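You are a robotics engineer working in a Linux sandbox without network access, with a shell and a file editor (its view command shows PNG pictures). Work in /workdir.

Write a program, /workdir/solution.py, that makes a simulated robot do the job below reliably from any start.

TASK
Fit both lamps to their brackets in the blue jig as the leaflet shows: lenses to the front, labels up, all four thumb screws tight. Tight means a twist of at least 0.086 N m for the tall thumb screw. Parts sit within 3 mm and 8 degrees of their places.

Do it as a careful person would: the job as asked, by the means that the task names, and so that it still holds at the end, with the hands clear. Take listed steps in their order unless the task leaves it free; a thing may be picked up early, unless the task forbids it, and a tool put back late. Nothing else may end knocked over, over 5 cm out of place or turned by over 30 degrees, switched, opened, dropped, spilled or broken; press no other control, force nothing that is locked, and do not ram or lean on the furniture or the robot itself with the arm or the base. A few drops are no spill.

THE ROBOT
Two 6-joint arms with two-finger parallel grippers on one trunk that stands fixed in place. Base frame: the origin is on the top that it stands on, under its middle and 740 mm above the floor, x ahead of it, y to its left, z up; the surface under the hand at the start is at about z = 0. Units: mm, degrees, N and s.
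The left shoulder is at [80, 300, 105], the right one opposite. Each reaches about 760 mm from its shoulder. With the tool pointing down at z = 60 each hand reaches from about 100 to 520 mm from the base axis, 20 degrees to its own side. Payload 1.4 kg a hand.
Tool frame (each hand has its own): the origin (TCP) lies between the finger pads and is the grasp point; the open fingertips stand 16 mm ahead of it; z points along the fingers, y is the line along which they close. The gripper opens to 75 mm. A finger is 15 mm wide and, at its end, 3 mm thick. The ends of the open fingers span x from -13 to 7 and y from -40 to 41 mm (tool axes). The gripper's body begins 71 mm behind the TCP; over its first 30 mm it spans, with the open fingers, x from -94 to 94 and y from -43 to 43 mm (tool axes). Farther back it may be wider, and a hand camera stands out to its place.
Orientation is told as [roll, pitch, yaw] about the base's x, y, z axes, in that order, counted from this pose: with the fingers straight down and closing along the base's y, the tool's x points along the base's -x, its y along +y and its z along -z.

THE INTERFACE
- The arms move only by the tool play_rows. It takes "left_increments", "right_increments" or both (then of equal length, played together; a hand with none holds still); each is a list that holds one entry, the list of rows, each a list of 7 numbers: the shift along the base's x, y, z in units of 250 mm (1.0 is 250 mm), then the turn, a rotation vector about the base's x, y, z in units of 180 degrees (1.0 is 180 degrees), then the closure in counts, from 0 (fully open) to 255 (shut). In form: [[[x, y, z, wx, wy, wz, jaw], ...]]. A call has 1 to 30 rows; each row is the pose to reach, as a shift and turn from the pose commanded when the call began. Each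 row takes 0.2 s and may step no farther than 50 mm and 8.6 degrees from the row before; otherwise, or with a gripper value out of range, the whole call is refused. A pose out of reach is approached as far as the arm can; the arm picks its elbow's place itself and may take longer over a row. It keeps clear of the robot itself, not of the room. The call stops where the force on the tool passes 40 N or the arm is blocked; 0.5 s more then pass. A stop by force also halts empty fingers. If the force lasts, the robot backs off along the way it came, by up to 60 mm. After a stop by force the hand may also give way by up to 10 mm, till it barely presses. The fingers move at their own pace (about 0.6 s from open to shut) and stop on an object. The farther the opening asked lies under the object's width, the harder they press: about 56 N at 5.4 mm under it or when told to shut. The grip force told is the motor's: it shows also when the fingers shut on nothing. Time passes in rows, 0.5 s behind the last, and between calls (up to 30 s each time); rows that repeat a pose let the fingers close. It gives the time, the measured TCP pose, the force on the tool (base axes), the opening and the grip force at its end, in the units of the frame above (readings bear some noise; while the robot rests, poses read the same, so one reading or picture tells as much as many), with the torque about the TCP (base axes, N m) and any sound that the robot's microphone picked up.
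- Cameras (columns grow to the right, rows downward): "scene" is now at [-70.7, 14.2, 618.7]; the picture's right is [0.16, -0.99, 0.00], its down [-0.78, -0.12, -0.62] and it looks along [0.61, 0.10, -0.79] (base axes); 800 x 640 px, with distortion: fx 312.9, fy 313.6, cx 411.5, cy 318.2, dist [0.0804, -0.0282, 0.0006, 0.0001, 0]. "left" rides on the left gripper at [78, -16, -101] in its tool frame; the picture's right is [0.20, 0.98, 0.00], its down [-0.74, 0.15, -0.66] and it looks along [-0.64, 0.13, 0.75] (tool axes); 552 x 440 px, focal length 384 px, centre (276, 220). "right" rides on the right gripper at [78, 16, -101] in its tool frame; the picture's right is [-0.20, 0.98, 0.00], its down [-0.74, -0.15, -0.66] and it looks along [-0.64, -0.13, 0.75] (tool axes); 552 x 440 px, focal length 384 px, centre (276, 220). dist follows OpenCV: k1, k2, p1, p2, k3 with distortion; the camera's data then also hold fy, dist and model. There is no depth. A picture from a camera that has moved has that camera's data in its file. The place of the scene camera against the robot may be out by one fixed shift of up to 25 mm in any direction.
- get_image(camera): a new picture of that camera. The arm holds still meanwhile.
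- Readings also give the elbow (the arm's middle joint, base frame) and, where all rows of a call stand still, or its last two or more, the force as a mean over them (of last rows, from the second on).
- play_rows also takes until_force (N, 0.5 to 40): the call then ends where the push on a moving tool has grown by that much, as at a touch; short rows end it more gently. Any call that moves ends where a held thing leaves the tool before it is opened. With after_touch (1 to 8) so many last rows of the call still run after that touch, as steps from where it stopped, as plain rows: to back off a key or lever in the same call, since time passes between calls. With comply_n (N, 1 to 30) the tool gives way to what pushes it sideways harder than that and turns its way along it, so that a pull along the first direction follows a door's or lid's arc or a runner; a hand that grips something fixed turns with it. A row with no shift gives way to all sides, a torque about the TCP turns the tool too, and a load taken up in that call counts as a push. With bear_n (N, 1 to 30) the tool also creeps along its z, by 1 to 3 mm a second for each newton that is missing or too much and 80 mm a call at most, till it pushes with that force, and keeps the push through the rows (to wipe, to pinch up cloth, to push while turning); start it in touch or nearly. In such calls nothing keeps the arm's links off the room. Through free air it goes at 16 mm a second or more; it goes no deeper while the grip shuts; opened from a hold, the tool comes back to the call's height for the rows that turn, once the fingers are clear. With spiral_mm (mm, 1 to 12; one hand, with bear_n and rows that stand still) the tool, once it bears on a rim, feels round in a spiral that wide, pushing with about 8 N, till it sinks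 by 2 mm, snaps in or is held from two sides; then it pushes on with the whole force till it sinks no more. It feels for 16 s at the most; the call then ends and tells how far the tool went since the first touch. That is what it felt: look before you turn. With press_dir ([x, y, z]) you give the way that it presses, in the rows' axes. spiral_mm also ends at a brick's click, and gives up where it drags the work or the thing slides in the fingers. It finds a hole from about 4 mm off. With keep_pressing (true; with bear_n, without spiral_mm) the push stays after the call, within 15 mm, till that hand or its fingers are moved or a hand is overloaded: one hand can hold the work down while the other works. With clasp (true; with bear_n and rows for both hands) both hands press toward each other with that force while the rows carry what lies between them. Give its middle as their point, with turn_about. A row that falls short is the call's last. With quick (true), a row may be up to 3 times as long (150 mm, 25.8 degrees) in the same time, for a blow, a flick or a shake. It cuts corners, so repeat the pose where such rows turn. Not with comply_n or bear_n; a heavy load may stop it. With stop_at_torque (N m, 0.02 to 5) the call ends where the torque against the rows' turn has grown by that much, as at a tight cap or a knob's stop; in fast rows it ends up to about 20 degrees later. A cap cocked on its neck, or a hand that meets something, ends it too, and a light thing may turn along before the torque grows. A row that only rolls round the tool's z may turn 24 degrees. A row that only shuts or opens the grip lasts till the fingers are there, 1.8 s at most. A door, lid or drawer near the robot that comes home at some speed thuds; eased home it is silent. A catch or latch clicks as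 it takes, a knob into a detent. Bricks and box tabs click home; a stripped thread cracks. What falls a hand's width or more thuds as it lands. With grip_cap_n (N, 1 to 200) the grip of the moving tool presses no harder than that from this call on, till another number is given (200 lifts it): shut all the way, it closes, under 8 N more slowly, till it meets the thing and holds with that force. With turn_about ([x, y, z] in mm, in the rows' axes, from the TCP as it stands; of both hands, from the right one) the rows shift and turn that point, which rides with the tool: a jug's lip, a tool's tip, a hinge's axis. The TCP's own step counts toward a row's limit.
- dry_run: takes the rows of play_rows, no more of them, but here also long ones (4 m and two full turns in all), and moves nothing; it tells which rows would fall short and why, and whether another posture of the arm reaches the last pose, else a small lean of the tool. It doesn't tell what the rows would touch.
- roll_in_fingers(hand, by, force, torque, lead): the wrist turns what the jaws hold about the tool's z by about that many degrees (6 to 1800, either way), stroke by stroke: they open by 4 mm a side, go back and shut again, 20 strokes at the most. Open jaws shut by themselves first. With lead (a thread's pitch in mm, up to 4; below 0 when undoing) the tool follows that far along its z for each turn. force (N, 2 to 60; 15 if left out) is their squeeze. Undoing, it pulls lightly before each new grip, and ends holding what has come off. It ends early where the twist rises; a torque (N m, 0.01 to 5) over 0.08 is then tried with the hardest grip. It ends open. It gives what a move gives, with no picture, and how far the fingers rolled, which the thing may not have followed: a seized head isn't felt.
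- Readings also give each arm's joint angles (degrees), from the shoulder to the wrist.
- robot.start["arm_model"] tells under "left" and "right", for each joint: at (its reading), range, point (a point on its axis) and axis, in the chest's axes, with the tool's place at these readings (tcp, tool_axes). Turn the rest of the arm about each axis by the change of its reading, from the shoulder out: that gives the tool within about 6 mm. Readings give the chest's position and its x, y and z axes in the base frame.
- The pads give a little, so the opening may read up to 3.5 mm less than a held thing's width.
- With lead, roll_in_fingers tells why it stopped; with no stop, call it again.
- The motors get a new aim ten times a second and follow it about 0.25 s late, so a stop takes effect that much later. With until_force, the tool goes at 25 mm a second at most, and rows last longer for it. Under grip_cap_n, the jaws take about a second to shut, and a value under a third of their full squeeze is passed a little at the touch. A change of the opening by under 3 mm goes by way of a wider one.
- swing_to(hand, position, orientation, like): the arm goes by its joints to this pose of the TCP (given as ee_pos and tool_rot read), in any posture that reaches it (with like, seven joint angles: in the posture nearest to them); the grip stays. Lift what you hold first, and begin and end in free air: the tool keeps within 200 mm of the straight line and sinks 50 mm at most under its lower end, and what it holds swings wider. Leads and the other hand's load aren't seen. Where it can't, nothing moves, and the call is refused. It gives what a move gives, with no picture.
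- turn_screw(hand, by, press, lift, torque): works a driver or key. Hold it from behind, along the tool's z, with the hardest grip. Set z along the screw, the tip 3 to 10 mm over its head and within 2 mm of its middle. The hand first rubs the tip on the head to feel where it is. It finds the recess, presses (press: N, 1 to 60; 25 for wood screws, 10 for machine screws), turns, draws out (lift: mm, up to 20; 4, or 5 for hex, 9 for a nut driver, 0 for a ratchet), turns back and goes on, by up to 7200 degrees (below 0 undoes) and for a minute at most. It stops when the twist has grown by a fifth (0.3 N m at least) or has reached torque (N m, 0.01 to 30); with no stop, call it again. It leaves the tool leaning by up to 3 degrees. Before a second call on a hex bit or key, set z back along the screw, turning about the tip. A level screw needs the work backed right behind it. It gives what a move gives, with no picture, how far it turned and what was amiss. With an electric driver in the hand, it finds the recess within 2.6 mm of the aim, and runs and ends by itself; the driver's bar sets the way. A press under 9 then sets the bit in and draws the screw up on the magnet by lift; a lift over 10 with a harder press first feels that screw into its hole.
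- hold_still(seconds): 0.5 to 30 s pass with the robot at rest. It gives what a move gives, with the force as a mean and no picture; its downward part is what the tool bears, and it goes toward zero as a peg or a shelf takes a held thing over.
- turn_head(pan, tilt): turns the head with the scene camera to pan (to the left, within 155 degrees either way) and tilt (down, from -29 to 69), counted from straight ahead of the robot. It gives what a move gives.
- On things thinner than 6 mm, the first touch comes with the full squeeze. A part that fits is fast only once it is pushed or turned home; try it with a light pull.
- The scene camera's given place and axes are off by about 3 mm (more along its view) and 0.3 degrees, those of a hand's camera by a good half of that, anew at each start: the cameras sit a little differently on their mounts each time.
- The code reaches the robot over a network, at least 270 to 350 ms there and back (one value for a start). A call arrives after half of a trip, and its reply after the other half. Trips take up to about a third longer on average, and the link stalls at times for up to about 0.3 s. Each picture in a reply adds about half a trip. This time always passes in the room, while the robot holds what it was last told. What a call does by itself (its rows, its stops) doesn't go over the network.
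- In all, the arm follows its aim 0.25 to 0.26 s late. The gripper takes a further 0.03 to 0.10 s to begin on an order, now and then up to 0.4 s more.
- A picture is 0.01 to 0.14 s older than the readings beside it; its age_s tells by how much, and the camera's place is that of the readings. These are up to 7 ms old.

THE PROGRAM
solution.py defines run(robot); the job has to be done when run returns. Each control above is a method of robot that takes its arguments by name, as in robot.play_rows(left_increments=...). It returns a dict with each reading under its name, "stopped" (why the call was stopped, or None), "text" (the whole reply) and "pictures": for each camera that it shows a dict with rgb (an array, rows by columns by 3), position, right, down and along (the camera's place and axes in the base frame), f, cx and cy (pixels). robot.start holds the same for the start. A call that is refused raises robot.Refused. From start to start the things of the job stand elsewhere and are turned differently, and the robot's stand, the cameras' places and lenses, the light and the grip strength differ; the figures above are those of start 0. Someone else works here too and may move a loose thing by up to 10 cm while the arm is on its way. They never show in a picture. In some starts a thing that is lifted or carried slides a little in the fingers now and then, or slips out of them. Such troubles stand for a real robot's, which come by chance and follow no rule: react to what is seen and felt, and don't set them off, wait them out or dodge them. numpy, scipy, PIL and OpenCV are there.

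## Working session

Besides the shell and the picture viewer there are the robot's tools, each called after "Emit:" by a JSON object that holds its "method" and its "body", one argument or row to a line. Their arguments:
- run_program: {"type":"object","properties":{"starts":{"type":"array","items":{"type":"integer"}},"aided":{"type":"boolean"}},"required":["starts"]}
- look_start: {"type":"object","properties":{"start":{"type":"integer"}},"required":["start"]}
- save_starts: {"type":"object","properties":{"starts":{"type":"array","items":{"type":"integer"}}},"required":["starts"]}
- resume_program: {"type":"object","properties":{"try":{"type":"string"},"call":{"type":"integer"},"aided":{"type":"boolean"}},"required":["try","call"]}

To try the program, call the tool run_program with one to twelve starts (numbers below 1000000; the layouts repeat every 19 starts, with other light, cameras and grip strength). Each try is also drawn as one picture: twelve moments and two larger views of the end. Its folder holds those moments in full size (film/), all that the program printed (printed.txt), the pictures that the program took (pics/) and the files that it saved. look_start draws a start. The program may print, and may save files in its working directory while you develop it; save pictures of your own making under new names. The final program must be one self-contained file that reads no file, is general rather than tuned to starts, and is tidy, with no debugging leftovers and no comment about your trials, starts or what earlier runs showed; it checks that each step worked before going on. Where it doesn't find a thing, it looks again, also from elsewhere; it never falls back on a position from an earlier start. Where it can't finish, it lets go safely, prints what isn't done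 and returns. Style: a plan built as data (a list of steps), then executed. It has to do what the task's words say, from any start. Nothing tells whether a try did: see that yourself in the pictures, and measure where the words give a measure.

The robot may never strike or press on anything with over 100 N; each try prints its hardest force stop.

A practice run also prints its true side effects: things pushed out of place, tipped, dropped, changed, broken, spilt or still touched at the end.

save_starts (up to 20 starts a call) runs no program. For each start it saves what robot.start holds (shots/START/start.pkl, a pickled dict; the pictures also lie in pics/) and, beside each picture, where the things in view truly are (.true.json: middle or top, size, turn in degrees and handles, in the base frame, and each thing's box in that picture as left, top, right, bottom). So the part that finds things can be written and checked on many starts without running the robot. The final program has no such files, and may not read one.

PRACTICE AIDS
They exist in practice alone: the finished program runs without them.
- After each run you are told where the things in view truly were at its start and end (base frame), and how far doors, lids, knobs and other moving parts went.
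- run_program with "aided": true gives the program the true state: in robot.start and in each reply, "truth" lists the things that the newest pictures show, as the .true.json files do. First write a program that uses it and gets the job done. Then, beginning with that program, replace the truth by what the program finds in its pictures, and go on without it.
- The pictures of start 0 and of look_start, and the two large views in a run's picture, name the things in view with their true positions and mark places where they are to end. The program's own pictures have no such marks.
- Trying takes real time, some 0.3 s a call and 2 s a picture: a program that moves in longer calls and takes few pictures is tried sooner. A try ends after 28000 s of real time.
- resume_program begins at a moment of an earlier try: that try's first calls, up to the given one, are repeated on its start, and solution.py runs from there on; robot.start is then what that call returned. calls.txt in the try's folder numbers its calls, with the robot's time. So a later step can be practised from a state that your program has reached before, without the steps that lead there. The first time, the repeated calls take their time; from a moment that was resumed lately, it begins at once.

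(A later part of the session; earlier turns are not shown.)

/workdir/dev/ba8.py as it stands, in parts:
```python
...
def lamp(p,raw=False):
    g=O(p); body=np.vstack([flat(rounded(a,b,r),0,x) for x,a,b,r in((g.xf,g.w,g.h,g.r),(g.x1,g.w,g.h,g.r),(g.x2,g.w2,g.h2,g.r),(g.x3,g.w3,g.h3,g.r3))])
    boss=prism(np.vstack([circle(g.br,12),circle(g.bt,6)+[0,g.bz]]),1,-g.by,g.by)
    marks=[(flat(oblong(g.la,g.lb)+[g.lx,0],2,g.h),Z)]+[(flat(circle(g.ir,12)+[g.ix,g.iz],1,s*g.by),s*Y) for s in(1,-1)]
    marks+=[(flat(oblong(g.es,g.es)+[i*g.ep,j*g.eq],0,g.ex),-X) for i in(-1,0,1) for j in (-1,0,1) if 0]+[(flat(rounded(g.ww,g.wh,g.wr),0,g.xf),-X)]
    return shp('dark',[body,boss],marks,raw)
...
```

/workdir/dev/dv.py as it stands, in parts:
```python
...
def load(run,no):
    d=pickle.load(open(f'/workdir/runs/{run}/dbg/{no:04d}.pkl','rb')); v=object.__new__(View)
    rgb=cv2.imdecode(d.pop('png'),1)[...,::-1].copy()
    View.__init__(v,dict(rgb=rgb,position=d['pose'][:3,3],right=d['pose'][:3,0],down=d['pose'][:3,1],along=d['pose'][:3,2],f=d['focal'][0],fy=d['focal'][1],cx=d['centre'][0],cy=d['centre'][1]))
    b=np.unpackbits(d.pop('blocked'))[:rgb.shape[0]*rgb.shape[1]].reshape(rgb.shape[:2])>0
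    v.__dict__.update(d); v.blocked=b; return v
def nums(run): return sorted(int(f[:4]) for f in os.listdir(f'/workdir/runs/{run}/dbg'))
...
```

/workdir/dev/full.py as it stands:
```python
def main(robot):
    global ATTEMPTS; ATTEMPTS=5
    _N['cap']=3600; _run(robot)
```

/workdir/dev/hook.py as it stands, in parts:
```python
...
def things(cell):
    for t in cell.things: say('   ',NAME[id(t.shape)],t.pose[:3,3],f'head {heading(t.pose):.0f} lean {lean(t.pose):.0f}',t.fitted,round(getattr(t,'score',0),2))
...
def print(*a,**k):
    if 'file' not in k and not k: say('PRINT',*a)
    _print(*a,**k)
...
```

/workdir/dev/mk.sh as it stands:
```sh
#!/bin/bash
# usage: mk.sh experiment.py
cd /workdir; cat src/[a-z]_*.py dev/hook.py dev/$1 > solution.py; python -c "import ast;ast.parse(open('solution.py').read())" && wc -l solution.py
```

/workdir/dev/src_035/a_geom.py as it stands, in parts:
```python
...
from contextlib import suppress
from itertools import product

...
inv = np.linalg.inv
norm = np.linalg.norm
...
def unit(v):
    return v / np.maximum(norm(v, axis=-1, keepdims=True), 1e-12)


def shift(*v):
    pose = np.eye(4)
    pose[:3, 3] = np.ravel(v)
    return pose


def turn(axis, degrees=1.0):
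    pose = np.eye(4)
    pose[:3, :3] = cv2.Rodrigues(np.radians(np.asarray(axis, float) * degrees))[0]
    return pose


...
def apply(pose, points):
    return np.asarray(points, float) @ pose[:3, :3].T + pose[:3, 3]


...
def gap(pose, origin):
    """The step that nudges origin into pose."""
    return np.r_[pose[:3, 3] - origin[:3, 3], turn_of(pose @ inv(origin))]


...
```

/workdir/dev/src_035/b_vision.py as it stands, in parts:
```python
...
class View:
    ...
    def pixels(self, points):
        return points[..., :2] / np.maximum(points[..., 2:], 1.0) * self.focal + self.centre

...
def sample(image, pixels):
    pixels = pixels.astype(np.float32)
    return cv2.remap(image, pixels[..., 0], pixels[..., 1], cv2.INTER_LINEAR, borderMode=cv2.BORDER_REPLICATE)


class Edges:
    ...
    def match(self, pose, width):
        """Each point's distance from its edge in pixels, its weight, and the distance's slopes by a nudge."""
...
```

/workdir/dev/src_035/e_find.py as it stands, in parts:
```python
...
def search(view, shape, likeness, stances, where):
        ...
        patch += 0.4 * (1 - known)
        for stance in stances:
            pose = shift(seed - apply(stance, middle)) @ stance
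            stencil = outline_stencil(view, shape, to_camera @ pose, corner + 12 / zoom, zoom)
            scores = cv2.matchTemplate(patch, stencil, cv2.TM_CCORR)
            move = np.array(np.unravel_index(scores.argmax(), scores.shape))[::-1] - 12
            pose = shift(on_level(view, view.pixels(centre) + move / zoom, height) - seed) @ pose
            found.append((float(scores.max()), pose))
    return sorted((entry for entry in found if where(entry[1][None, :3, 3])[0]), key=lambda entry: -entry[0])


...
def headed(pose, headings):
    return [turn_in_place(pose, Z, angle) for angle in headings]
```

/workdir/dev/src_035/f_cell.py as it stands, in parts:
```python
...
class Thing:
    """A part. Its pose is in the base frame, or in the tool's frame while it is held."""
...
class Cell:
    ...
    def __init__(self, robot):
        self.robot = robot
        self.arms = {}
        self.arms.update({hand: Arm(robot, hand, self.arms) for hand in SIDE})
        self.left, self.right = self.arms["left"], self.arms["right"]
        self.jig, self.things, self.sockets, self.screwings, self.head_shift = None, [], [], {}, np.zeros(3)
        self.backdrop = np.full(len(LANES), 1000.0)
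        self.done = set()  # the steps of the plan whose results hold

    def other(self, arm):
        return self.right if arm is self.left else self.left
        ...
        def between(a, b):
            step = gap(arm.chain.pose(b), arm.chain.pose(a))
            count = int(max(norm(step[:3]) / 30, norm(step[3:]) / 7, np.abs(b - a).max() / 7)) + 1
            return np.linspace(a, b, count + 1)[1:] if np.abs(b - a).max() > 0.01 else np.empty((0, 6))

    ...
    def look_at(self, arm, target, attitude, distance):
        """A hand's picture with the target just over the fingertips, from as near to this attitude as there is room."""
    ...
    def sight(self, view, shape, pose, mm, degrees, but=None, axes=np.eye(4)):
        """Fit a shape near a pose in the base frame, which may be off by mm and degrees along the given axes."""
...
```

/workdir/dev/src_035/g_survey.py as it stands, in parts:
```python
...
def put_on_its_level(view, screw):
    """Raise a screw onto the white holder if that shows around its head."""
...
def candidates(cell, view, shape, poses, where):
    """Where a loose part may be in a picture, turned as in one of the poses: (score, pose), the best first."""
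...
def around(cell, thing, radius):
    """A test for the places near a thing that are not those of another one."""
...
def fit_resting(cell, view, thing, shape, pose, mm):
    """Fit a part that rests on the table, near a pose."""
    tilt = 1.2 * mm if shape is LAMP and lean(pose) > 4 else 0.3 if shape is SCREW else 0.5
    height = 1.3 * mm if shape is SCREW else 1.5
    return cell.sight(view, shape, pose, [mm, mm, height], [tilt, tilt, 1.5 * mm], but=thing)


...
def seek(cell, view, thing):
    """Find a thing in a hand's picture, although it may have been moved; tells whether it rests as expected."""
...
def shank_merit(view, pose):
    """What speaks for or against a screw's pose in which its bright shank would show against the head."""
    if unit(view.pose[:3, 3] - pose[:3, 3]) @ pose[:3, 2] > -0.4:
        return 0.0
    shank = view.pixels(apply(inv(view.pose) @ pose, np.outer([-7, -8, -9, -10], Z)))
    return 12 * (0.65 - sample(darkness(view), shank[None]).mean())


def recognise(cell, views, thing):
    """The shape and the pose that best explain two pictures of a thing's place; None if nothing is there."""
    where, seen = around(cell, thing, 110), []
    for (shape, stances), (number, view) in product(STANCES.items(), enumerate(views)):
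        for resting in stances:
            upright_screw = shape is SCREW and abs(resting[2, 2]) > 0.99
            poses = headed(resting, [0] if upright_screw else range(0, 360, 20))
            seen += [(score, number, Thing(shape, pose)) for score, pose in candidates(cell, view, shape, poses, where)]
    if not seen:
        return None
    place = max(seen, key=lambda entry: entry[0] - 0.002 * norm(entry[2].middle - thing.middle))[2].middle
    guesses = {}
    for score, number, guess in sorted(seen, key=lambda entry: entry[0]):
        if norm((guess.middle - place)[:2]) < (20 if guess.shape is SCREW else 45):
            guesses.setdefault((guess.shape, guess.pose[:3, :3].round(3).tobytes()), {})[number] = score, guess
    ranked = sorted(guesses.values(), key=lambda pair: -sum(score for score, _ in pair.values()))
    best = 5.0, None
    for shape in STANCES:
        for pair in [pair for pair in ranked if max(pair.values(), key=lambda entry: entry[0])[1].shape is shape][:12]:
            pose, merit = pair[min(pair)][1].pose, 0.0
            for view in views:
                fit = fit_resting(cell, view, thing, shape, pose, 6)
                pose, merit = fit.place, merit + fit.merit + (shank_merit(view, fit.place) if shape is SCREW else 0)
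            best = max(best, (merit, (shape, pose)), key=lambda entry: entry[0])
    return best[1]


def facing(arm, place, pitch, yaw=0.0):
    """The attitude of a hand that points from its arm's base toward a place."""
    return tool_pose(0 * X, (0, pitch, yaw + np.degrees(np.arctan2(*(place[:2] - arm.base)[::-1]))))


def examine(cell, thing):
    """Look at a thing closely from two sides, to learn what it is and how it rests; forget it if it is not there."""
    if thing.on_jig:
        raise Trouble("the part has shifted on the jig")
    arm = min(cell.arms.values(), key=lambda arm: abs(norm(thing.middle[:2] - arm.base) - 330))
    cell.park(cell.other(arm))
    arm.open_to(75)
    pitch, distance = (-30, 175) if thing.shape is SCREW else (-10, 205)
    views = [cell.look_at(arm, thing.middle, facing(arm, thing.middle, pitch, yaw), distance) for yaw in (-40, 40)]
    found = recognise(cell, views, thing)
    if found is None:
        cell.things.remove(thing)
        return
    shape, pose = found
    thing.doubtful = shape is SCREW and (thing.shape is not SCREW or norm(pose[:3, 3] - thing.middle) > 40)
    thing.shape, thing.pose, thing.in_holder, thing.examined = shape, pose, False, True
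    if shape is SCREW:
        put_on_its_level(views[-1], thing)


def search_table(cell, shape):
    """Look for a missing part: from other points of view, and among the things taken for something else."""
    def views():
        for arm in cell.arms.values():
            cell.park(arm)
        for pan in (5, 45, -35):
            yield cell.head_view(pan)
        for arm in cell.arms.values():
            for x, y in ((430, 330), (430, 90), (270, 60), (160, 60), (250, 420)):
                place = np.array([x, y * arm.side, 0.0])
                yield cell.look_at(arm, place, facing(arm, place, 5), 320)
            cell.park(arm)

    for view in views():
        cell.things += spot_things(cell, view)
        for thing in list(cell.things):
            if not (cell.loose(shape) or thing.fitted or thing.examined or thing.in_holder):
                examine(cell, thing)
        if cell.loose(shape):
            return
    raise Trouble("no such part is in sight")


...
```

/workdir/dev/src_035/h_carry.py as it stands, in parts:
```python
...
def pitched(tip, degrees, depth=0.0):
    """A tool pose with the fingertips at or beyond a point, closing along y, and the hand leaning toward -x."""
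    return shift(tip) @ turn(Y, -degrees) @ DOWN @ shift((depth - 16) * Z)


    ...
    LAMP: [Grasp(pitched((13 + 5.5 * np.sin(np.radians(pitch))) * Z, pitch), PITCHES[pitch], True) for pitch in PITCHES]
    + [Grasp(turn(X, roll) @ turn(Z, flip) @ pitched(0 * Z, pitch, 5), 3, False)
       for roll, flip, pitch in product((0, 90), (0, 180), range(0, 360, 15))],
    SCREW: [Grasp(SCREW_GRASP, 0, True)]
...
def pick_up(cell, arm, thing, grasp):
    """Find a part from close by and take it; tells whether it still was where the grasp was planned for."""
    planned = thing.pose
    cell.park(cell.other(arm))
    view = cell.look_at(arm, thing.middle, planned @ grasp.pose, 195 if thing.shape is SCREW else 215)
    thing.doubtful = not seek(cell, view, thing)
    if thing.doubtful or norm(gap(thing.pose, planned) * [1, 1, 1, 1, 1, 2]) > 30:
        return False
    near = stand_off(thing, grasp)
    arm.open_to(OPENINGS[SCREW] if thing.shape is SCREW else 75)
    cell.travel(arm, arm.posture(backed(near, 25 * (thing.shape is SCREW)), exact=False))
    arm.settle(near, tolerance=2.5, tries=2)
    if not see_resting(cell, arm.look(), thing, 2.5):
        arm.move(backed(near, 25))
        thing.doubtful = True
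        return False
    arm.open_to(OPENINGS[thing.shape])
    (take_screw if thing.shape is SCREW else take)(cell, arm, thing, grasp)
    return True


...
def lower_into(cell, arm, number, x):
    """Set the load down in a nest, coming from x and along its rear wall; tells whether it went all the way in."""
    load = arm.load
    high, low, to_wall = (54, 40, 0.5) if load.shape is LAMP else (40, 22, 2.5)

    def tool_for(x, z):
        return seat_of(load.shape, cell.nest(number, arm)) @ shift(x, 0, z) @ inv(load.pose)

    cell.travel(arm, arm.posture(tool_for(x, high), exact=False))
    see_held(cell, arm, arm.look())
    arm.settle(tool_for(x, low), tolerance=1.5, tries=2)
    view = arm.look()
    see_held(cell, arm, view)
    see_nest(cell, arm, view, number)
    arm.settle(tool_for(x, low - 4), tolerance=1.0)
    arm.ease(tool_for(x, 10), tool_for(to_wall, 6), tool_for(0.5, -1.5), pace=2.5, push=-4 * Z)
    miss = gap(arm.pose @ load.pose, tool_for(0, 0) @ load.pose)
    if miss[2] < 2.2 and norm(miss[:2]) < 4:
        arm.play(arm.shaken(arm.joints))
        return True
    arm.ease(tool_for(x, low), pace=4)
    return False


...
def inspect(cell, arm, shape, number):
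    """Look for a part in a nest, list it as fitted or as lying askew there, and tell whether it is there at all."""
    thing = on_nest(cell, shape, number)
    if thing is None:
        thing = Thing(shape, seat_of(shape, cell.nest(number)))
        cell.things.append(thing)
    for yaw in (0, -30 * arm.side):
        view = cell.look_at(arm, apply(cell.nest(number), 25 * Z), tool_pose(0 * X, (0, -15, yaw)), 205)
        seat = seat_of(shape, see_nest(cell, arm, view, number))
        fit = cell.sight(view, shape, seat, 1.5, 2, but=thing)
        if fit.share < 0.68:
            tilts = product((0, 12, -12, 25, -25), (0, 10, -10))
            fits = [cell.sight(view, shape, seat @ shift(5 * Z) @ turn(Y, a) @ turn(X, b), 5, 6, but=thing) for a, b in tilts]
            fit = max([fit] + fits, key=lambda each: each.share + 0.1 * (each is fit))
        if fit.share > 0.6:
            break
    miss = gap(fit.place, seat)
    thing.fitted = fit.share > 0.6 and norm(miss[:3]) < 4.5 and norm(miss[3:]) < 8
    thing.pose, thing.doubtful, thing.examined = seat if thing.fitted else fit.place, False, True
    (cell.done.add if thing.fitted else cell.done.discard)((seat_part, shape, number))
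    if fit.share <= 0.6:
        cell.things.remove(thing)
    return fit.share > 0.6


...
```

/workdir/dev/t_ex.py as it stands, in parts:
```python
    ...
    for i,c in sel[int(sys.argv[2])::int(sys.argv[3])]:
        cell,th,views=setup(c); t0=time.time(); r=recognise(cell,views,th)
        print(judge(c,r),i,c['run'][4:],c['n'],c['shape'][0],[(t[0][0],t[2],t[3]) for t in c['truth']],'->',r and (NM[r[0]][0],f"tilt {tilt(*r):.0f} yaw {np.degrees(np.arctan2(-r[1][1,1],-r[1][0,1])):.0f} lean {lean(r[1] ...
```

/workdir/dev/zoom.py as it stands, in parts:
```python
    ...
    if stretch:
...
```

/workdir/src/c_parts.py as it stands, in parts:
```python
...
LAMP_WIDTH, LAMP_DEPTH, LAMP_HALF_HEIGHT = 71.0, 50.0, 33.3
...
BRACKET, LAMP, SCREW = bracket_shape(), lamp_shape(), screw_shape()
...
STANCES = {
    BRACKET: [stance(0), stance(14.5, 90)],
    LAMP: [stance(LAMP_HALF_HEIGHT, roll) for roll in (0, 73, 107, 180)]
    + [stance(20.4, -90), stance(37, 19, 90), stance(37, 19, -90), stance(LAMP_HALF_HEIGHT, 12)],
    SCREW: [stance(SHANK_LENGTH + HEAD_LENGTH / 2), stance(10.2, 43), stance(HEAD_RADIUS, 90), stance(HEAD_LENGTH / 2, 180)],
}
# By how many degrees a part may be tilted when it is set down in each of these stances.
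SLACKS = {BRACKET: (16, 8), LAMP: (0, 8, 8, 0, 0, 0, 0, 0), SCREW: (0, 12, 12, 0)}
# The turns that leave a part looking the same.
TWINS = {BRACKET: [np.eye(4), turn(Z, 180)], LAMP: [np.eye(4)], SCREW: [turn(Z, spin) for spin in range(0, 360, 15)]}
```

```bash
cd /workdir; python - <<'E'
from dev.ed import *
sub('src/e_find.py','''if where(entry[1][None, :3, 3])[0]), key''','''if where(apply(entry[1], [middle]))[0]), key''')
between('src/g_survey.py','def recognise(','def facing(','''def recognise(cell, views, thing):
    """The shape and the pose that best explain some pictures of a thing's place; None if nothing is there."""
    where, seen = around(cell, thing, 110), []
    for (shape, stances), view in product(STANCES.items(), views):
        for resting in stances:
            upright_screw = shape is SCREW and abs(resting[2, 2]) > 0.99
            poses = headed(resting, [0] if upright_screw else range(0, 360, 20))
            seen += [(score, view, Thing(shape, pose)) for score, pose in candidates(cell, view, shape, poses, where)]
    if not seen:
        return None
    place = max(seen, key=lambda entry: entry[0] - 0.002 * norm(entry[2].middle - thing.middle))[2].middle
    guesses = {shape: {} for shape in STANCES}
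    for score, view, guess in sorted(seen, key=lambda entry: entry[0]):
        if norm((guess.middle - place)[:2]) < (20 if guess.shape is SCREW else 45):
            guesses[guess.shape].setdefault(guess.pose[:3, :3].round(3).tobytes(), {})[view] = score, guess.pose
    best = 0.0, None
    for shape, attitudes in guesses.items():
        ranked = sorted(attitudes.values(), key=lambda sightings: -sum(score for score, _ in sightings.values()))
        for sightings in ranked[:40 if shape is SCREW else 12]:
            order = sorted(views, key=lambda view: -sightings.get(view, (0,))[0])
            pose, merit, share = sightings[order[0]][1], 0.0, 0.0
            for view in order:
                fit = fit_resting(cell, view, thing, shape, pose, 4 if shape is SCREW else 6)
                pose, share = fit.place, share + fit.share / len(views)
                merit += fit.merit + 0.15 * fit.support + (shank_merit(view, pose) if shape is SCREW else 0)
            if share > 0.55 and merit > best[0]:
                best = merit, (shape, pose)
    return best[1]


def upper_face(view, pose):
    """What shows on the face where a lamp's pose has its label: one of FACES, or None if that is out of sight."""
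    face = inv(view.pose) @ pose @ shift(LAMP_HALF_HEIGHT * Z)

    def seen(image, *grid):
        return sample(image, view.pixels(apply(face, [list(product(*grid, [0.5]))])))[0]

    if unit(inv(face)[:3, 3])[2] < 0.22 or seen(np.pad(view.blocked[2:-2, 2:-2], 2, constant_values=1) * 1.0,
                                                (-5, 0, 5), (-10, 0, 10)).mean() > 0.2:
        return None
    red, green, blue = seen(view.smooth, range(-7, 8), range(-7, 8)).T
    yellowness = (red - blue) / (red + green + blue + 30)
    if np.percentile(yellowness, 95) - np.median(yellowness) > 0.055:
        return "thread"
    on, beside = (seen(view.brightness, xs, range(-10, 11, 4)) for xs in ((-3, 0, 2.5), (-10, 9)))
    return "label" if on.mean() - np.median(beside) > 0.22 else "blank"


def find_roll(cell, views, lamp):
    """Turn a lamp's pose about the lens's axis so that it has each face where that shows, from as many views as it takes."""
    votes = np.zeros(4)
    for count, view in enumerate(views):
        fit = fit_resting(cell, view, lamp, LAMP, lamp.pose, 5)
        for k in range(4 * (fit.share > 0.5)):
            seen = upper_face(view, fit.place @ turn(X, 90 * k))
            votes += [seen == FACES[k - roll] for roll in range(4)]
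        if count and (votes == votes.max()).sum() == 1:
            break
    lamp.pose = lamp.pose @ turn(X, 90 * votes.argmax())


''')
between('src/g_survey.py','''    pitch, distance = (-30, 175) if''','def search_table','''    pitch, distance = (-30, 175) if thing.shape is SCREW else (-15, 205)
    variation = next(cell.variations)
    views = [cell.look_at(arm, thing.middle, facing(arm, thing.middle, pitch, yaw + variation), distance) for yaw in (-40, 40)]
    found = recognise(cell, views, thing)
    if found is None:
        cell.things.remove(thing)
        return
    shape, pose = found
    thing.doubtful = shape is SCREW and (thing.shape is not SCREW or norm(pose[:3, 3] - thing.middle) > 40)
    thing.shape, thing.pose, thing.in_holder, thing.examined = shape, pose, False, True
    if shape is SCREW:
        put_on_its_level(views[-1], thing)
    if shape is LAMP:
        more = (cell.look_at(arm, thing.middle, facing(arm, thing.middle, -30, yaw), 205) for yaw in (75, 0, -75))
        find_roll(cell, chain(views, more), thing)


''')
sub('src/a_geom.py','from itertools import product','from itertools import chain, cycle, product')
sub('src/f_cell.py','''        self.done = set()  # the steps of the plan whose results hold
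''','''        self.done = set()  # the steps of the plan whose results hold
        self.variations = cycle((0, 12, -12, 6, -6))  # of the angle of view, so that a second look shows something new
''')
sub('src/c_parts.py','''# The turns that leave''','''FACES = ["label", "thread", "blank", "thread"]  # a lamp's faces, in turn about its x
# The turns that leave''')
sub('src/c_parts.py','for roll in (0, 73, 107, 180)]','for roll in (0, 73, 90, 107, 180)]')
sub('src/c_parts.py','LAMP: (0, 8, 8, 0, 0, 0, 0, 0)','LAMP: (14, 4, 8, 8, 0, 0, 0, 0, 0)')
sub('src/h_carry.py','''pitched(0 * Z, pitch, 5), 3, False)
       for roll''','''pitched(0 * Z, pitch, 5), 3 + roll / 9, False)
       for roll''')
sub('src/h_carry.py','''    high, low, to_wall = (54, 40, 0.5) if load.shape is LAMP else (40, 22, 2.5)''','''    high, low, to_wall, home = (54, 40, 0.5, 3.8) if load.shape is LAMP else (40, 22, 2.5, 2.4)''')
sub('src/h_carry.py','if miss[2] < 2.2 and','if miss[2] < home and')
sub('src/h_carry.py','''    thing.doubtful = not seek(cell, view, thing)
''','''    thing.doubtful = not seek(cell, view, thing) or norm((thing.pose - planned)[:2, 3]) > 30
''')
sub('src/h_carry.py','''    miss = gap(fit.place, seat)
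    thing.fitted = fit.share > 0.6 and norm(miss[:3]) < 4.5 and norm(miss[3:]) < 8
    thing.pose, thing.doubtful, thing.examined = seat if thing.fitted else fit.place, False, True
''','''    pose = fit.place @ turn(X, 180 * (shape is LAMP and upper_face(view, fit.place) == "blank"))
    miss = gap(pose, seat)
    thing.fitted = fit.share > 0.6 and norm(miss[:3]) < 4.5 and norm(miss[3:]) < 8
    thing.pose, thing.doubtful, thing.examined = seat if thing.fitted else pose, False, True
''')
sub('dev/t_ex.py','''r=recognise(cell,views,th)
''','''r=recognise(cell,views,th)
        if r and r[0] is LAMP: th.shape,th.pose=r; find_roll(cell,views,th); r=LAMP,th.pose
''')
E
grep -n "chain" src/*.py | grep -v "\.chain\|chain\.\|Chain" ; cd dev; time (OMP_NUM_THREADS=1 python t_ex.py True 0 2 > /tmp/e0.txt & OMP_NUM_THREADS=1 python t_ex.py True 1 2 > /tmp/e1.txt; wait); cat /tmp/e0.txt /tmp/e1.txt | wc -l; cat /tmp/e0.txt /tmp/e1.txt | grep -v "^ok"; cat /tmp/e0.txt /tmp/e1.txt | awk '{print $NF}' | sort -n | uniq -c | tr '\n' ' '
```

```text
src/a_geom.py:8:from itertools import chain, cycle, product
src/d_arm.py:63:    """One arm with its hand and camera. The told chain is the robot's own; the other has the joints' offsets in it."""
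src/g_survey.py:215:        find_roll(cell, chain(views, more), thing)
Still running in the background as job /tmp/bash_jobs.1000/f248392a2786 (pid 11169).
```

```bash
cd /workdir; cat /tmp/bash_jobs.1000/f248392a2786/stdout | tail -30; cat /tmp/bash_jobs.1000/f248392a2786/stderr | tail
```

```text
src/a_geom.py:8:from itertools import chain, cycle, product
src/d_arm.py:63:    """One arm with its hand and camera. The told chain is the robot's own; the other has the joints' offsets in it."""
src/g_survey.py:215:        find_roll(cell, chain(views, more), thing)
132
NONE 12 start116 47 L [('l', -121.0, 163)] -> None 11s
ROLL 120 start129 378 L [('l', -153.0, 161)] -> ('l', 'tilt 164 yaw 27 lean 74') 14s
      1 5s       7 6s      15 7s      13 8s      12 9s      13 10s      10 11s      14 12s      16 13s      14 14s       9 15s       4 16s       1 17s       2 18s       1 19s 
real	12m7.672s
user	23m58.429s
sys	0m0.380s
```

```bash
cd /workdir/dev; cat > t_lab.py <<'E'
from lib import *
import dv,re
from collections import Counter
cnt=Counter()
for d in sorted(glob.glob('/workdir/runs/035_start*')):
    run=d.split('/')[-1]; N=dv.nums(run)
    for l in open(d+'/log.txt'):
        m=re.match(r'\[(\d+) \d+s\] INSPECT LAMP \d True',l)
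        if m:
            v=dv.load(run,max(k for k in N if k<=int(m[1]))); it=[i for i in v.items if i['name']=='LAMP'][0]
            cnt[upper_face(v,v.pose@it['pose']),upper_face(v,v.pose@it['pose']@turn(Y,180))]+=1
print(cnt)
E
OMP_NUM_THREADS=1 python t_lab.py; sed -n 1,200p mock.py | grep -n "examine\|recognise\|upper_face\|inspect" ; (OMP_NUM_THREADS=1 timeout 200 python mock.py "[0,9]" 2>&1 | tail -8 | cut -c1-200)
```

```text
Counter({('label', None): 58})
37:def examine(cell,th):
38:    th.doubtful=False; th.examined=True
55:for n in ('seek','holds','survey','examine','plan_handling'): setattr(lib,n,globals()[n])
           ~~~~~~~^^^^^^^^^^^^^^^^^^^^^^^^^^
  File "/workdir/src/h_carry.py", line 350, in inspect
    pose = fit.place @ turn(X, 180 * (shape is LAMP and upper_face(view, fit.place) == "blank"))
                                                        ~~~~~~~~~~^^^^^^^^^^^^^^^^^
  File "/workdir/src/g_survey.py", line 160, in upper_face
    face = inv(view.pose) @ pose @ shift(LAMP_HALF_HEIGHT * Z)
               ^^^^^^^^^
AttributeError: 'NoneType' object has no attribute 'pose'
```

```bash
cd /workdir/dev; sed -i "s/^for n in ('seek','holds'/def upper_face(v,p): return 'label'\nfor n in ('upper_face','seek','holds'/" mock.py; (OMP_NUM_THREADS=1 timeout 250 python mock.py "[0]" 2>&1 | tail -3 | cut -c1-200 &  OMP_NUM_THREADS=1 timeout 250 python mock.py "[9]" 2>&1 | tail -3 | cut -c1-200; wait); cd ..; dev/mk.sh full.py; grep -n "_ex=examine" -A4 dev/hook.py | cut -c1-100; python -m pyflakes --version 2>/dev/null
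```

```text
    screw 12 n24 1.0s  take l* (237,-218) tilt0 lean30 c10
0 calls 445 rows 5814 20s
    screw 33 n905 21.9s  take r* (281,-277) tilt0 lean30 c6 put r* (240,100) tilt0 lean30 c24 take l* (240,100) tilt0 lean30 c2
    screw 25 n24 0.3s  take r* (366,-103) tilt0 lean30 c23
9 calls 482 rows 6191 72s
2145 solution.py
130:_ex=examine
131-def examine(cell,th):
132-    m=th.middle; n=NAME[id(th.shape)]; say('> examine'); _ex(cell,th); there=th in cell.things
133-    say('EXAMINED',n,m,'->',(NAME[id(th.shape)],th.middle.round(),f'tilt {_tilt(th):.0f} lean {l
134-_ph=plan_handling
```

```bash
cd /workdir; cp -r src dev/src_036
```

```text
(no output)
```

Emit:
{"method": "run_program", "body": {
  "starts": [135,136,137,139,140,142,143,144,145,147,148,151]
}}

```text
start 135: the program ran to its end; ended at 2761 s after 804 calls; force stops 0; side effects: none; picture: runs/036_start135/film.png
truly, at the start (base frame, mm): steel lamp bracket middle [198.0, -2.0, 28.0], turned -76.0 degrees; taped spot lamp middle [375.0, 105.0, 33.0], turned -104.0 degrees; steel lamp bracket middle [171.0, 203.0, 28.0], turned -35.0 degrees; taped spot lamp middle [417.0, 205.0, 33.0], turned -132.0 degrees; tall thumb screw middle [392.0, -382.0, 17.0], turned -60.0 degrees; tall thumb screw middle [367.0, -339.0, 17.0], turned -60.0 degrees; tall thumb screw middle [342.0, -296.0, 17.0], turned -60.0 degrees; tall thumb screw middle [316.0, -252.0, 17.0], turned -60.0 degrees; screw holder middle [354.0, -317.0, 8.0], turned -60.0 degrees; leaflet middle [597.0, -113.0, 133.0], turned -92.0 degrees
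truly, at the end (base frame, mm): steel lamp bracket middle [435.0, -80.0, 90.0], turned -90.0 degrees; taped spot lamp middle [305.0, -79.0, 108.0], turned -90.0 degrees; steel lamp bracket middle [299.0, -80.0, 91.0], turned -90.0 degrees; taped spot lamp middle [441.0, -79.0, 108.0], turned -90.0 degrees; tall thumb screw middle [299.0, -118.0, 108.0], turned 180.0 degrees; tall thumb screw middle [435.0, -118.0, 108.0], turned 180.0 degrees; tall thumb screw middle [299.0, -41.0, 108.0], turned -180.0 degrees; tall thumb screw middle [435.0, -41.0, 108.0], turned 0.0 degrees; white tray middle [57.0, 645.0, 13.0], turned -90.0 degrees; screw holder middle [354.0, -317.0, 8.0], turned -59.0 degrees; scrap tray middle [357.0, -865.0, 18.0], turned -87.0 degrees
Could not put a lamp into the rear bracket: the part does not go into its nest.
Could not put a lamp into the rear bracket: the left hand was stopped in row 8 (left hand): the held thing left the tool; the commanded pose is now the measured one.
Both lamps are fitted and all four screws are tight.

start 136: the program ran to its end; ended at 2168 s after 650 calls; force stops 0; side effects: none; picture: runs/036_start136/film.png
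truly, at the start (base frame, mm): steel lamp bracket middle [215.0, 160.0, 28.0], turned -132.0 degrees; taped spot lamp middle [437.0, 205.0, 33.0], turned -105.0 degrees; steel lamp bracket middle [284.0, 314.0, 28.0], turned -116.0 degrees; taped spot lamp middle [418.0, 313.0, 33.0], turned -86.0 degrees; tall thumb screw middle [389.0, -329.0, 17.0], turned -68.0 degrees; tall thumb screw middle [370.0, -283.0, 17.0], turned -68.0 degrees; tall thumb screw middle [351.0, -237.0, 17.0], turned -68.0 degrees; tall thumb screw middle [332.0, -190.0, 17.0], turned -68.0 degrees; screw holder middle [361.0, -260.0, 8.0], turned -68.0 degrees; leaflet middle [600.0, -6.0, 133.0], turned -87.0 degrees
truly, at the end (base frame, mm): steel lamp bracket middle [435.0, 20.0, 90.0], turned -89.0 degrees; taped spot lamp middle [441.0, 21.0, 108.0], turned -90.0 degrees; steel lamp bracket middle [299.0, 20.0, 91.0], turned -89.0 degrees; taped spot lamp middle [305.0, 20.0, 108.0], turned -90.0 degrees; tall thumb screw middle [299.0, -18.0, 108.0], turned 1.0 degrees; tall thumb screw middle [435.0, -18.0, 108.0], turned 1.0 degrees; tall thumb screw middle [299.0, 59.0, 108.0], turned -178.0 degrees; tall thumb screw middle [435.0, 59.0, 108.0], turned 1.0 degrees; scrap tray middle [357.0, -765.0, 18.0], turned -87.0 degrees; white tray middle [57.0, 745.0, 13.0], turned -90.0 degrees; round reflector middle [277.0, -920.0, 9.0], turned -90.0 degrees; frosted lens middle [367.0, -920.0, 7.0], turned -90.0 degrees; screw holder middle [361.0, -260.0, 8.0], turned -68.0 degrees
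Both lamps are fitted and all four screws are tight.

start 137: the program ran to its end; ended at 2365 s after 720 calls; force stops 0; side effects: none; picture: runs/036_start137/film.png
truly, at the start (base frame, mm): steel lamp bracket middle [240.0, 125.0, 28.0], turned 41.0 degrees; taped spot lamp middle [436.0, 147.0, 33.0], turned -64.0 degrees; steel lamp bracket middle [256.0, 314.0, 28.0], turned -98.0 degrees; taped spot lamp middle [348.0, 274.0, 33.0], turned -78.0 degrees; tall thumb screw middle [415.0, -260.0, 17.0], turned -78.0 degrees; tall thumb screw middle [405.0, -211.0, 17.0], turned -78.0 degrees; tall thumb screw middle [394.0, -162.0, 17.0], turned -78.0 degrees; tall thumb screw middle [383.0, -113.0, 17.0], turned -78.0 degrees; screw holder middle [399.0, -186.0, 8.0], turned -78.0 degrees; leaflet middle [604.0, 60.0, 133.0], turned -87.0 degrees
truly, at the end (base frame, mm): steel lamp bracket middle [435.0, 20.0, 91.0], turned 90.0 degrees; taped spot lamp middle [305.0, 20.0, 108.0], turned -89.0 degrees; steel lamp bracket middle [299.0, 20.0, 91.0], turned -89.0 degrees; taped spot lamp middle [441.0, 21.0, 108.0], turned -90.0 degrees; tall thumb screw middle [300.0, -18.0, 108.0], turned -179.0 degrees; tall thumb screw middle [435.0, -18.0, 108.0], turned 1.0 degrees; tall thumb screw middle [299.0, 59.0, 108.0], turned 1.0 degrees; tall thumb screw middle [435.0, 59.0, 108.0], turned -179.0 degrees; scrap tray middle [357.0, -765.0, 18.0], turned -87.0 degrees; round reflector middle [277.0, -920.0, 9.0], turned -90.0 degrees; frosted lens middle [367.0, -920.0, 7.0], turned -90.0 degrees
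Both lamps are fitted and all four screws are tight.

start 139: the program ran to its end; ended at 2125 s after 614 calls; force stops 0; side effects: none; picture: runs/036_start139/film.png
truly, at the start (base frame, mm): steel lamp bracket middle [204.0, 114.0, 28.0], turned -30.0 degrees; taped spot lamp middle [398.0, 157.0, 33.0], turned -49.0 degrees; steel lamp bracket middle [295.0, 261.0, 28.0], turned -60.0 degrees; taped spot lamp middle [433.0, 304.0, 33.0], turned -97.0 degrees; tall thumb screw middle [204.0, -250.0, 17.0], turned -74.0 degrees; tall thumb screw middle [190.0, -202.0, 17.0], turned -74.0 degrees; tall thumb screw middle [177.0, -154.0, 17.0], turned -74.0 degrees; tall thumb screw middle [380.0, -156.0, 9.0], turned -161.0 degrees; leaflet middle [616.0, 135.0, 133.0], turned -92.0 degrees; screw holder middle [183.0, -178.0, 8.0], turned -74.0 degrees
truly, at the end (base frame, mm): steel lamp bracket middle [435.0, 20.0, 91.0], turned -89.0 degrees; taped spot lamp middle [305.0, 20.0, 108.0], turned -90.0 degrees; steel lamp bracket middle [299.0, 20.0, 91.0], turned -90.0 degrees; taped spot lamp middle [441.0, 21.0, 108.0], turned -89.0 degrees; tall thumb screw middle [299.0, -18.0, 108.0], turned 0.0 degrees; tall thumb screw middle [434.0, 59.0, 108.0], turned -179.0 degrees; tall thumb screw middle [299.0, 59.0, 108.0], turned 0.0 degrees; tall thumb screw middle [436.0, -18.0, 108.0], turned 1.0 degrees; scrap tray middle [357.0, -765.0, 18.0], turned -87.0 degrees; white tray middle [57.0, 745.0, 13.0], turned -90.0 degrees; round reflector middle [277.0, -920.0, 9.0], turned -90.0 degrees; frosted lens middle [367.0, -920.0, 7.0], turned -90.0 degrees; screw holder middle [184.0, -178.0, 8.0], turned -74.0 degrees
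Both lamps are fitted and all four screws are tight.

start 140: the program ran to its end; ended at 1964 s after 587 calls; force stops 0; side effects: none; picture: runs/036_start140/film.png
truly, at the start (base frame, mm): steel lamp bracket middle [280.0, 137.0, 28.0], turned -82.0 degrees; taped spot lamp middle [366.0, 134.0, 33.0], turned -82.0 degrees; steel lamp bracket middle [228.0, 299.0, 28.0], turned -110.0 degrees; taped spot lamp middle [358.0, 233.0, 33.0], turned -62.0 degrees; tall thumb screw middle [172.0, -169.0, 17.0], turned -98.0 degrees; tall thumb screw middle [179.0, -120.0, 17.0], turned -98.0 degrees; tall thumb screw middle [186.0, -70.0, 17.0], turned -98.0 degrees; tall thumb screw middle [315.0, -77.0, 9.0], turned -73.0 degrees; screw holder middle [182.0, -95.0, 8.0], turned -98.0 degrees; leaflet middle [619.0, -7.0, 133.0], turned -94.0 degrees
truly, at the end (base frame, mm): steel lamp bracket middle [435.0, 20.0, 91.0], turned -90.0 degrees; taped spot lamp middle [441.0, 21.0, 108.0], turned -90.0 degrees; steel lamp bracket middle [299.0, 20.0, 91.0], turned -90.0 degrees; taped spot lamp middle [305.0, 20.0, 108.0], turned -90.0 degrees; tall thumb screw middle [299.0, 58.0, 108.0], turned -180.0 degrees; tall thumb screw middle [435.0, -18.0, 108.0], turned -179.0 degrees; tall thumb screw middle [299.0, -18.0, 108.0], turned 0.0 degrees; tall thumb screw middle [435.0, 59.0, 108.0], turned 0.0 degrees; scrap tray middle [357.0, -765.0, 18.0], turned -87.0 degrees; round reflector middle [277.0, -920.0, 9.0], turned -90.0 degrees; frosted lens middle [367.0, -920.0, 7.0], turned -90.0 degrees
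Both lamps are fitted and all four screws are tight.

start 142: the program ran to its end; ended at 2138 s after 622 calls; force stops 0; side effects: none; picture: runs/036_start142/film.png
truly, at the start (base frame, mm): steel lamp bracket middle [199.0, 107.0, 28.0], turned -122.0 degrees; taped spot lamp middle [286.0, 134.0, 33.0], turned -101.0 degrees; steel lamp bracket middle [310.0, 244.0, 28.0], turned 32.0 degrees; taped spot lamp middle [394.0, 155.0, 33.0], turned -98.0 degrees; tall thumb screw middle [295.0, -325.0, 17.0], turned -75.0 degrees; tall thumb screw middle [281.0, -277.0, 17.0], turned -75.0 degrees; tall thumb screw middle [268.0, -229.0, 17.0], turned -75.0 degrees; tall thumb screw middle [366.0, -103.0, 9.0], turned 0.0 degrees; screw holder middle [275.0, -253.0, 8.0], turned -75.0 degrees; leaflet middle [561.0, 58.0, 133.0], turned -88.0 degrees
truly, at the end (base frame, mm): steel lamp bracket middle [385.0, -30.0, 91.0], turned -90.0 degrees; taped spot lamp middle [391.0, -29.0, 108.0], turned -90.0 degrees; steel lamp bracket middle [249.0, -30.0, 91.0], turned 90.0 degrees; taped spot lamp middle [255.0, -30.0, 108.0], turned -90.0 degrees; tall thumb screw middle [249.0, -68.0, 108.0], turned 0.0 degrees; tall thumb screw middle [385.0, -68.0, 108.0], turned 0.0 degrees; tall thumb screw middle [249.0, 8.0, 108.0], turned 0.0 degrees; tall thumb screw middle [385.0, 9.0, 108.0], turned 0.0 degrees; scrap tray middle [307.0, -815.0, 18.0], turned -87.0 degrees; white tray middle [7.0, 695.0, 13.0], turned -90.0 degrees; screw holder middle [273.0, -254.0, 8.0], turned -75.0 degrees; round reflector middle [227.0, -970.0, 9.0], turned -90.0 degrees
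Both lamps are fitted and all four screws are tight.

start 143: the program ran to its end; ended at 2246 s after 667 calls; force stops 0; side effects: none; picture: runs/036_start143/film.png
truly, at the start (base frame, mm): steel lamp bracket middle [187.0, 137.0, 28.0], turned 8.0 degrees; taped spot lamp middle [387.0, 174.0, 33.0], turned -115.0 degrees; steel lamp bracket middle [163.0, 222.0, 28.0], turned -70.0 degrees; taped spot lamp middle [350.0, 268.0, 33.0], turned -92.0 degrees; tall thumb screw middle [257.0, -251.0, 17.0], turned -110.0 degrees; tall thumb screw middle [274.0, -204.0, 17.0], turned -110.0 degrees; tall thumb screw middle [291.0, -157.0, 17.0], turned -110.0 degrees; tall thumb screw middle [394.0, -139.0, 9.0], turned -22.0 degrees; screw holder middle [282.0, -180.0, 8.0], turned -110.0 degrees; leaflet middle [586.0, 119.0, 133.0], turned -81.0 degrees
truly, at the end (base frame, mm): steel lamp bracket middle [435.0, 20.0, 90.0], turned 90.0 degrees; taped spot lamp middle [441.0, 21.0, 108.0], turned -90.0 degrees; steel lamp bracket middle [299.0, 20.0, 90.0], turned -90.0 degrees; taped spot lamp middle [305.0, 21.0, 108.0], turned -90.0 degrees; tall thumb screw middle [299.0, -18.0, 108.0], turned 0.0 degrees; tall thumb screw middle [435.0, -18.0, 108.0], turned 0.0 degrees; tall thumb screw middle [299.0, 59.0, 108.0], turned -180.0 degrees; tall thumb screw middle [435.0, 59.0, 108.0], turned -180.0 degrees; scrap tray middle [357.0, -765.0, 18.0], turned -87.0 degrees; white tray middle [57.0, 745.0, 13.0], turned -90.0 degrees; round reflector middle [277.0, -920.0, 9.0], turned -90.0 degrees; frosted lens middle [367.0, -920.0, 7.0], turned -90.0 degrees
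Both lamps are fitted and all four screws are tight.

start 144: the program ran to its end; ended at 2292 s after 693 calls; force stops 0; side effects: none; picture: runs/036_start144/film.png
truly, at the start (base frame, mm): steel lamp bracket middle [175.0, 233.0, 28.0], turned -64.0 degrees; taped spot lamp middle [387.0, 261.0, 33.0], turned -95.0 degrees; steel lamp bracket middle [204.0, 377.0, 28.0], turned -66.0 degrees; taped spot lamp middle [464.0, 387.0, 33.0], turned -55.0 degrees; tall thumb screw middle [204.0, -105.0, 17.0], turned -59.0 degrees; tall thumb screw middle [178.0, -62.0, 17.0], turned -59.0 degrees; tall thumb screw middle [153.0, -18.0, 17.0], turned -59.0 degrees; tall thumb screw middle [336.0, -32.0, 9.0], turned 169.0 degrees; leaflet middle [625.0, 191.0, 133.0], turned -92.0 degrees; screw holder middle [166.0, -40.0, 8.0], turned -59.0 degrees
truly, at the end (base frame, mm): steel lamp bracket middle [435.0, 120.0, 91.0], turned -90.0 degrees; taped spot lamp middle [305.0, 120.0, 108.0], turned -90.0 degrees; steel lamp bracket middle [299.0, 120.0, 91.0], turned -90.0 degrees; taped spot lamp middle [441.0, 121.0, 108.0], turned -90.0 degrees; tall thumb screw middle [299.0, 82.0, 108.0], turned 0.0 degrees; tall thumb screw middle [299.0, 159.0, 108.0], turned 0.0 degrees; tall thumb screw middle [435.0, 82.0, 108.0], turned 0.0 degrees; tall thumb screw middle [435.0, 159.0, 108.0], turned 180.0 degrees; scrap tray middle [357.0, -665.0, 18.0], turned -87.0 degrees; round reflector middle [277.0, -820.0, 9.0], turned -90.0 degrees; frosted lens middle [367.0, -820.0, 7.0], turned -90.0 degrees
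Both lamps are fitted and all four screws are tight.

start 145: the program ran to its end; ended at 2335 s after 689 calls; force stops 0; side effects: none; picture: runs/036_start145/film.png
truly, at the start (base frame, mm): steel lamp bracket middle [236.0, 268.0, 28.0], turned 65.0 degrees; taped spot lamp middle [383.0, 273.0, 33.0], turned -64.0 degrees; taped spot lamp middle [401.0, 429.0, 33.0], turned -94.0 degrees; tall thumb screw middle [166.0, -60.0, 17.0], turned -83.0 degrees; tall thumb screw middle [160.0, -10.0, 17.0], turned -83.0 degrees; tall thumb screw middle [155.0, 39.0, 17.0], turned -83.0 degrees; tall thumb screw middle [238.0, 20.0, 9.0], turned 67.0 degrees; leaflet middle [608.0, 157.0, 133.0], turned -94.0 degrees; screw holder middle [158.0, 14.0, 8.0], turned -83.0 degrees
truly, at the end (base frame, mm): steel lamp bracket middle [435.0, 120.0, 91.0], turned 91.0 degrees; taped spot lamp middle [441.0, 121.0, 108.0], turned -90.0 degrees; steel lamp bracket middle [299.0, 120.0, 90.0], turned 91.0 degrees; taped spot lamp middle [305.0, 120.0, 108.0], turned -89.0 degrees; tall thumb screw middle [299.0, 159.0, 108.0], turned 1.0 degrees; tall thumb screw middle [436.0, 82.0, 108.0], turned 1.0 degrees; tall thumb screw middle [300.0, 82.0, 108.0], turned -179.0 degrees; tall thumb screw middle [435.0, 159.0, 108.0], turned -179.0 degrees; scrap tray middle [357.0, -665.0, 18.0], turned -87.0 degrees; round reflector middle [277.0, -820.0, 9.0], turned -90.0 degrees; frosted lens middle [367.0, -820.0, 7.0], turned -90.0 degrees
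Could not fit and tighten the rear lamp's left screw: the right hand was stopped in row 24 (right hand): the arm was blocked (hand on something outside); the commanded pose is now the measured one.
Could not fit and tighten the rear lamp's left screw: the right hand was stopped in row 24 (right hand): the arm was blocked (hand on something outside); the commanded pose is now the measured one.
Both lamps are fitted and all four screws are tight.

start 147: the program ran to its end; ended at 2140 s after 643 calls; force stops 0; side effects: none; picture: runs/036_start147/film.png
truly, at the start (base frame, mm): steel lamp bracket middle [230.0, 244.0, 28.0], turned -17.0 degrees; taped spot lamp middle [446.0, 256.0, 33.0], turned -104.0 degrees; steel lamp bracket middle [346.0, 399.0, 28.0], turned -139.0 degrees; taped spot lamp middle [362.0, 287.0, 33.0], turned -95.0 degrees; tall thumb screw middle [373.0, -267.0, 17.0], turned -112.0 degrees; tall thumb screw middle [392.0, -221.0, 17.0], turned -112.0 degrees; tall thumb screw middle [411.0, -174.0, 17.0], turned -112.0 degrees; tall thumb screw middle [318.0, -34.0, 9.0], turned -88.0 degrees; screw holder middle [401.0, -198.0, 8.0], turned -112.0 degrees; leaflet middle [604.0, 128.0, 133.0], turned -90.0 degrees
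truly, at the end (base frame, mm): steel lamp bracket middle [435.0, 70.0, 91.0], turned 90.0 degrees; taped spot lamp middle [305.0, 70.0, 108.0], turned -89.0 degrees; steel lamp bracket middle [299.0, 70.0, 90.0], turned -89.0 degrees; taped spot lamp middle [441.0, 71.0, 108.0], turned -90.0 degrees; tall thumb screw middle [300.0, 32.0, 108.0], turned 1.0 degrees; tall thumb screw middle [435.0, 32.0, 108.0], turned -180.0 degrees; tall thumb screw middle [298.0, 109.0, 108.0], turned -179.0 degrees; tall thumb screw middle [435.0, 109.0, 108.0], turned 0.0 degrees; scrap tray middle [357.0, -715.0, 18.0], turned -87.0 degrees; round reflector middle [277.0, -870.0, 9.0], turned -90.0 degrees; frosted lens middle [367.0, -870.0, 7.0], turned -90.0 degrees; screw holder middle [402.0, -197.0, 8.0], turned -112.0 degrees
Both lamps are fitted and all four screws are tight.

start 148: the program ran to its end; ended at 2965 s after 865 calls; force stops 0; side effects: none; picture: runs/036_start148/film.png
truly, at the start (base frame, mm): steel lamp bracket middle [209.0, 250.0, 28.0], turned 12.0 degrees; taped spot lamp middle [411.0, 252.0, 33.0], turned -112.0 degrees; steel lamp bracket middle [210.0, 357.0, 28.0], turned -70.0 degrees; taped spot lamp middle [383.0, 371.0, 33.0], turned -100.0 degrees; tall thumb screw middle [192.0, -130.0, 17.0], turned -69.0 degrees; tall thumb screw middle [174.0, -83.0, 17.0], turned -69.0 degrees; tall thumb screw middle [156.0, -37.0, 17.0], turned -69.0 degrees; tall thumb screw middle [292.0, -52.0, 9.0], turned 151.0 degrees; leaflet middle [605.0, 124.0, 133.0], turned -95.0 degrees; screw holder middle [165.0, -60.0, 8.0], turned -69.0 degrees
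truly, at the end (base frame, mm): steel lamp bracket middle [435.0, 70.0, 91.0], turned 90.0 degrees; taped spot lamp middle [441.0, 71.0, 108.0], turned -90.0 degrees; steel lamp bracket middle [299.0, 70.0, 91.0], turned -89.0 degrees; taped spot lamp middle [305.0, 71.0, 108.0], turned -89.0 degrees; tall thumb screw middle [435.0, 32.0, 108.0], turned 0.0 degrees; tall thumb screw middle [435.0, 109.0, 108.0], turned 180.0 degrees; tall thumb screw middle [299.0, 32.0, 108.0], turned -179.0 degrees; tall thumb screw middle [299.0, 109.0, 108.0], turned -179.0 degrees; scrap tray middle [357.0, -715.0, 18.0], turned -87.0 degrees; round reflector middle [277.0, -870.0, 9.0], turned -90.0 degrees; frosted lens middle [367.0, -870.0, 7.0], turned -90.0 degrees
Could not fit and tighten the front lamp's right screw: the screw does not take in its thread.
Could not fit and tighten the front lamp's right screw: the screw does not take in its thread.
Both lamps are fitted and all four screws are tight.

start 151: the program ran to its end; ended at 2292 s after 698 calls; force stops 0; side effects: none; picture: runs/036_start151/film.png
truly, at the start (base frame, mm): steel lamp bracket middle [161.0, 133.0, 28.0], turned -96.0 degrees; taped spot lamp middle [325.0, 156.0, 33.0], turned -91.0 degrees; steel lamp bracket middle [139.0, 244.0, 28.0], turned -96.0 degrees; taped spot lamp middle [282.0, 270.0, 33.0], turned -77.0 degrees; tall thumb screw middle [257.0, -359.0, 17.0], turned -80.0 degrees; tall thumb screw middle [249.0, -310.0, 17.0], turned -80.0 degrees; tall thumb screw middle [240.0, -261.0, 17.0], turned -80.0 degrees; tall thumb screw middle [231.0, -211.0, 17.0], turned -80.0 degrees; screw holder middle [244.0, -285.0, 8.0], turned -80.0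 degrees; leaflet middle [546.0, -55.0, 133.0], turned -95.0 degrees
truly, at the end (base frame, mm): steel lamp bracket middle [385.0, -30.0, 90.0], turned -90.0 degrees; taped spot lamp middle [391.0, -30.0, 108.0], turned -90.0 degrees; steel lamp bracket middle [249.0, -30.0, 91.0], turned -90.0 degrees; taped spot lamp middle [255.0, -29.0, 108.0], turned -90.0 degrees; tall thumb screw middle [249.0, -68.0, 108.0], turned -180.0 degrees; tall thumb screw middle [385.0, -68.0, 108.0], turned 0.0 degrees; tall thumb screw middle [249.0, 9.0, 108.0], turned 0.0 degrees; tall thumb screw middle [385.0, 9.0, 108.0], turned -180.0 degrees; scrap tray middle [307.0, -815.0, 18.0], turned -87.0 degrees; white tray middle [7.0, 695.0, 13.0], turned -90.0 degrees; screw holder middle [245.0, -286.0, 8.0], turned -80.0 degrees; round reflector middle [227.0, -970.0, 9.0], turned -90.0 degrees; frosted lens middle [317.0, -970.0, 7.0], turned -90.0 degrees
Could not put a lamp into the front bracket: the left hand was stopped in row 8 (left hand): the held thing left the tool; the commanded pose is now the measured one.
Both lamps are fitted and all four screws are tight.
```

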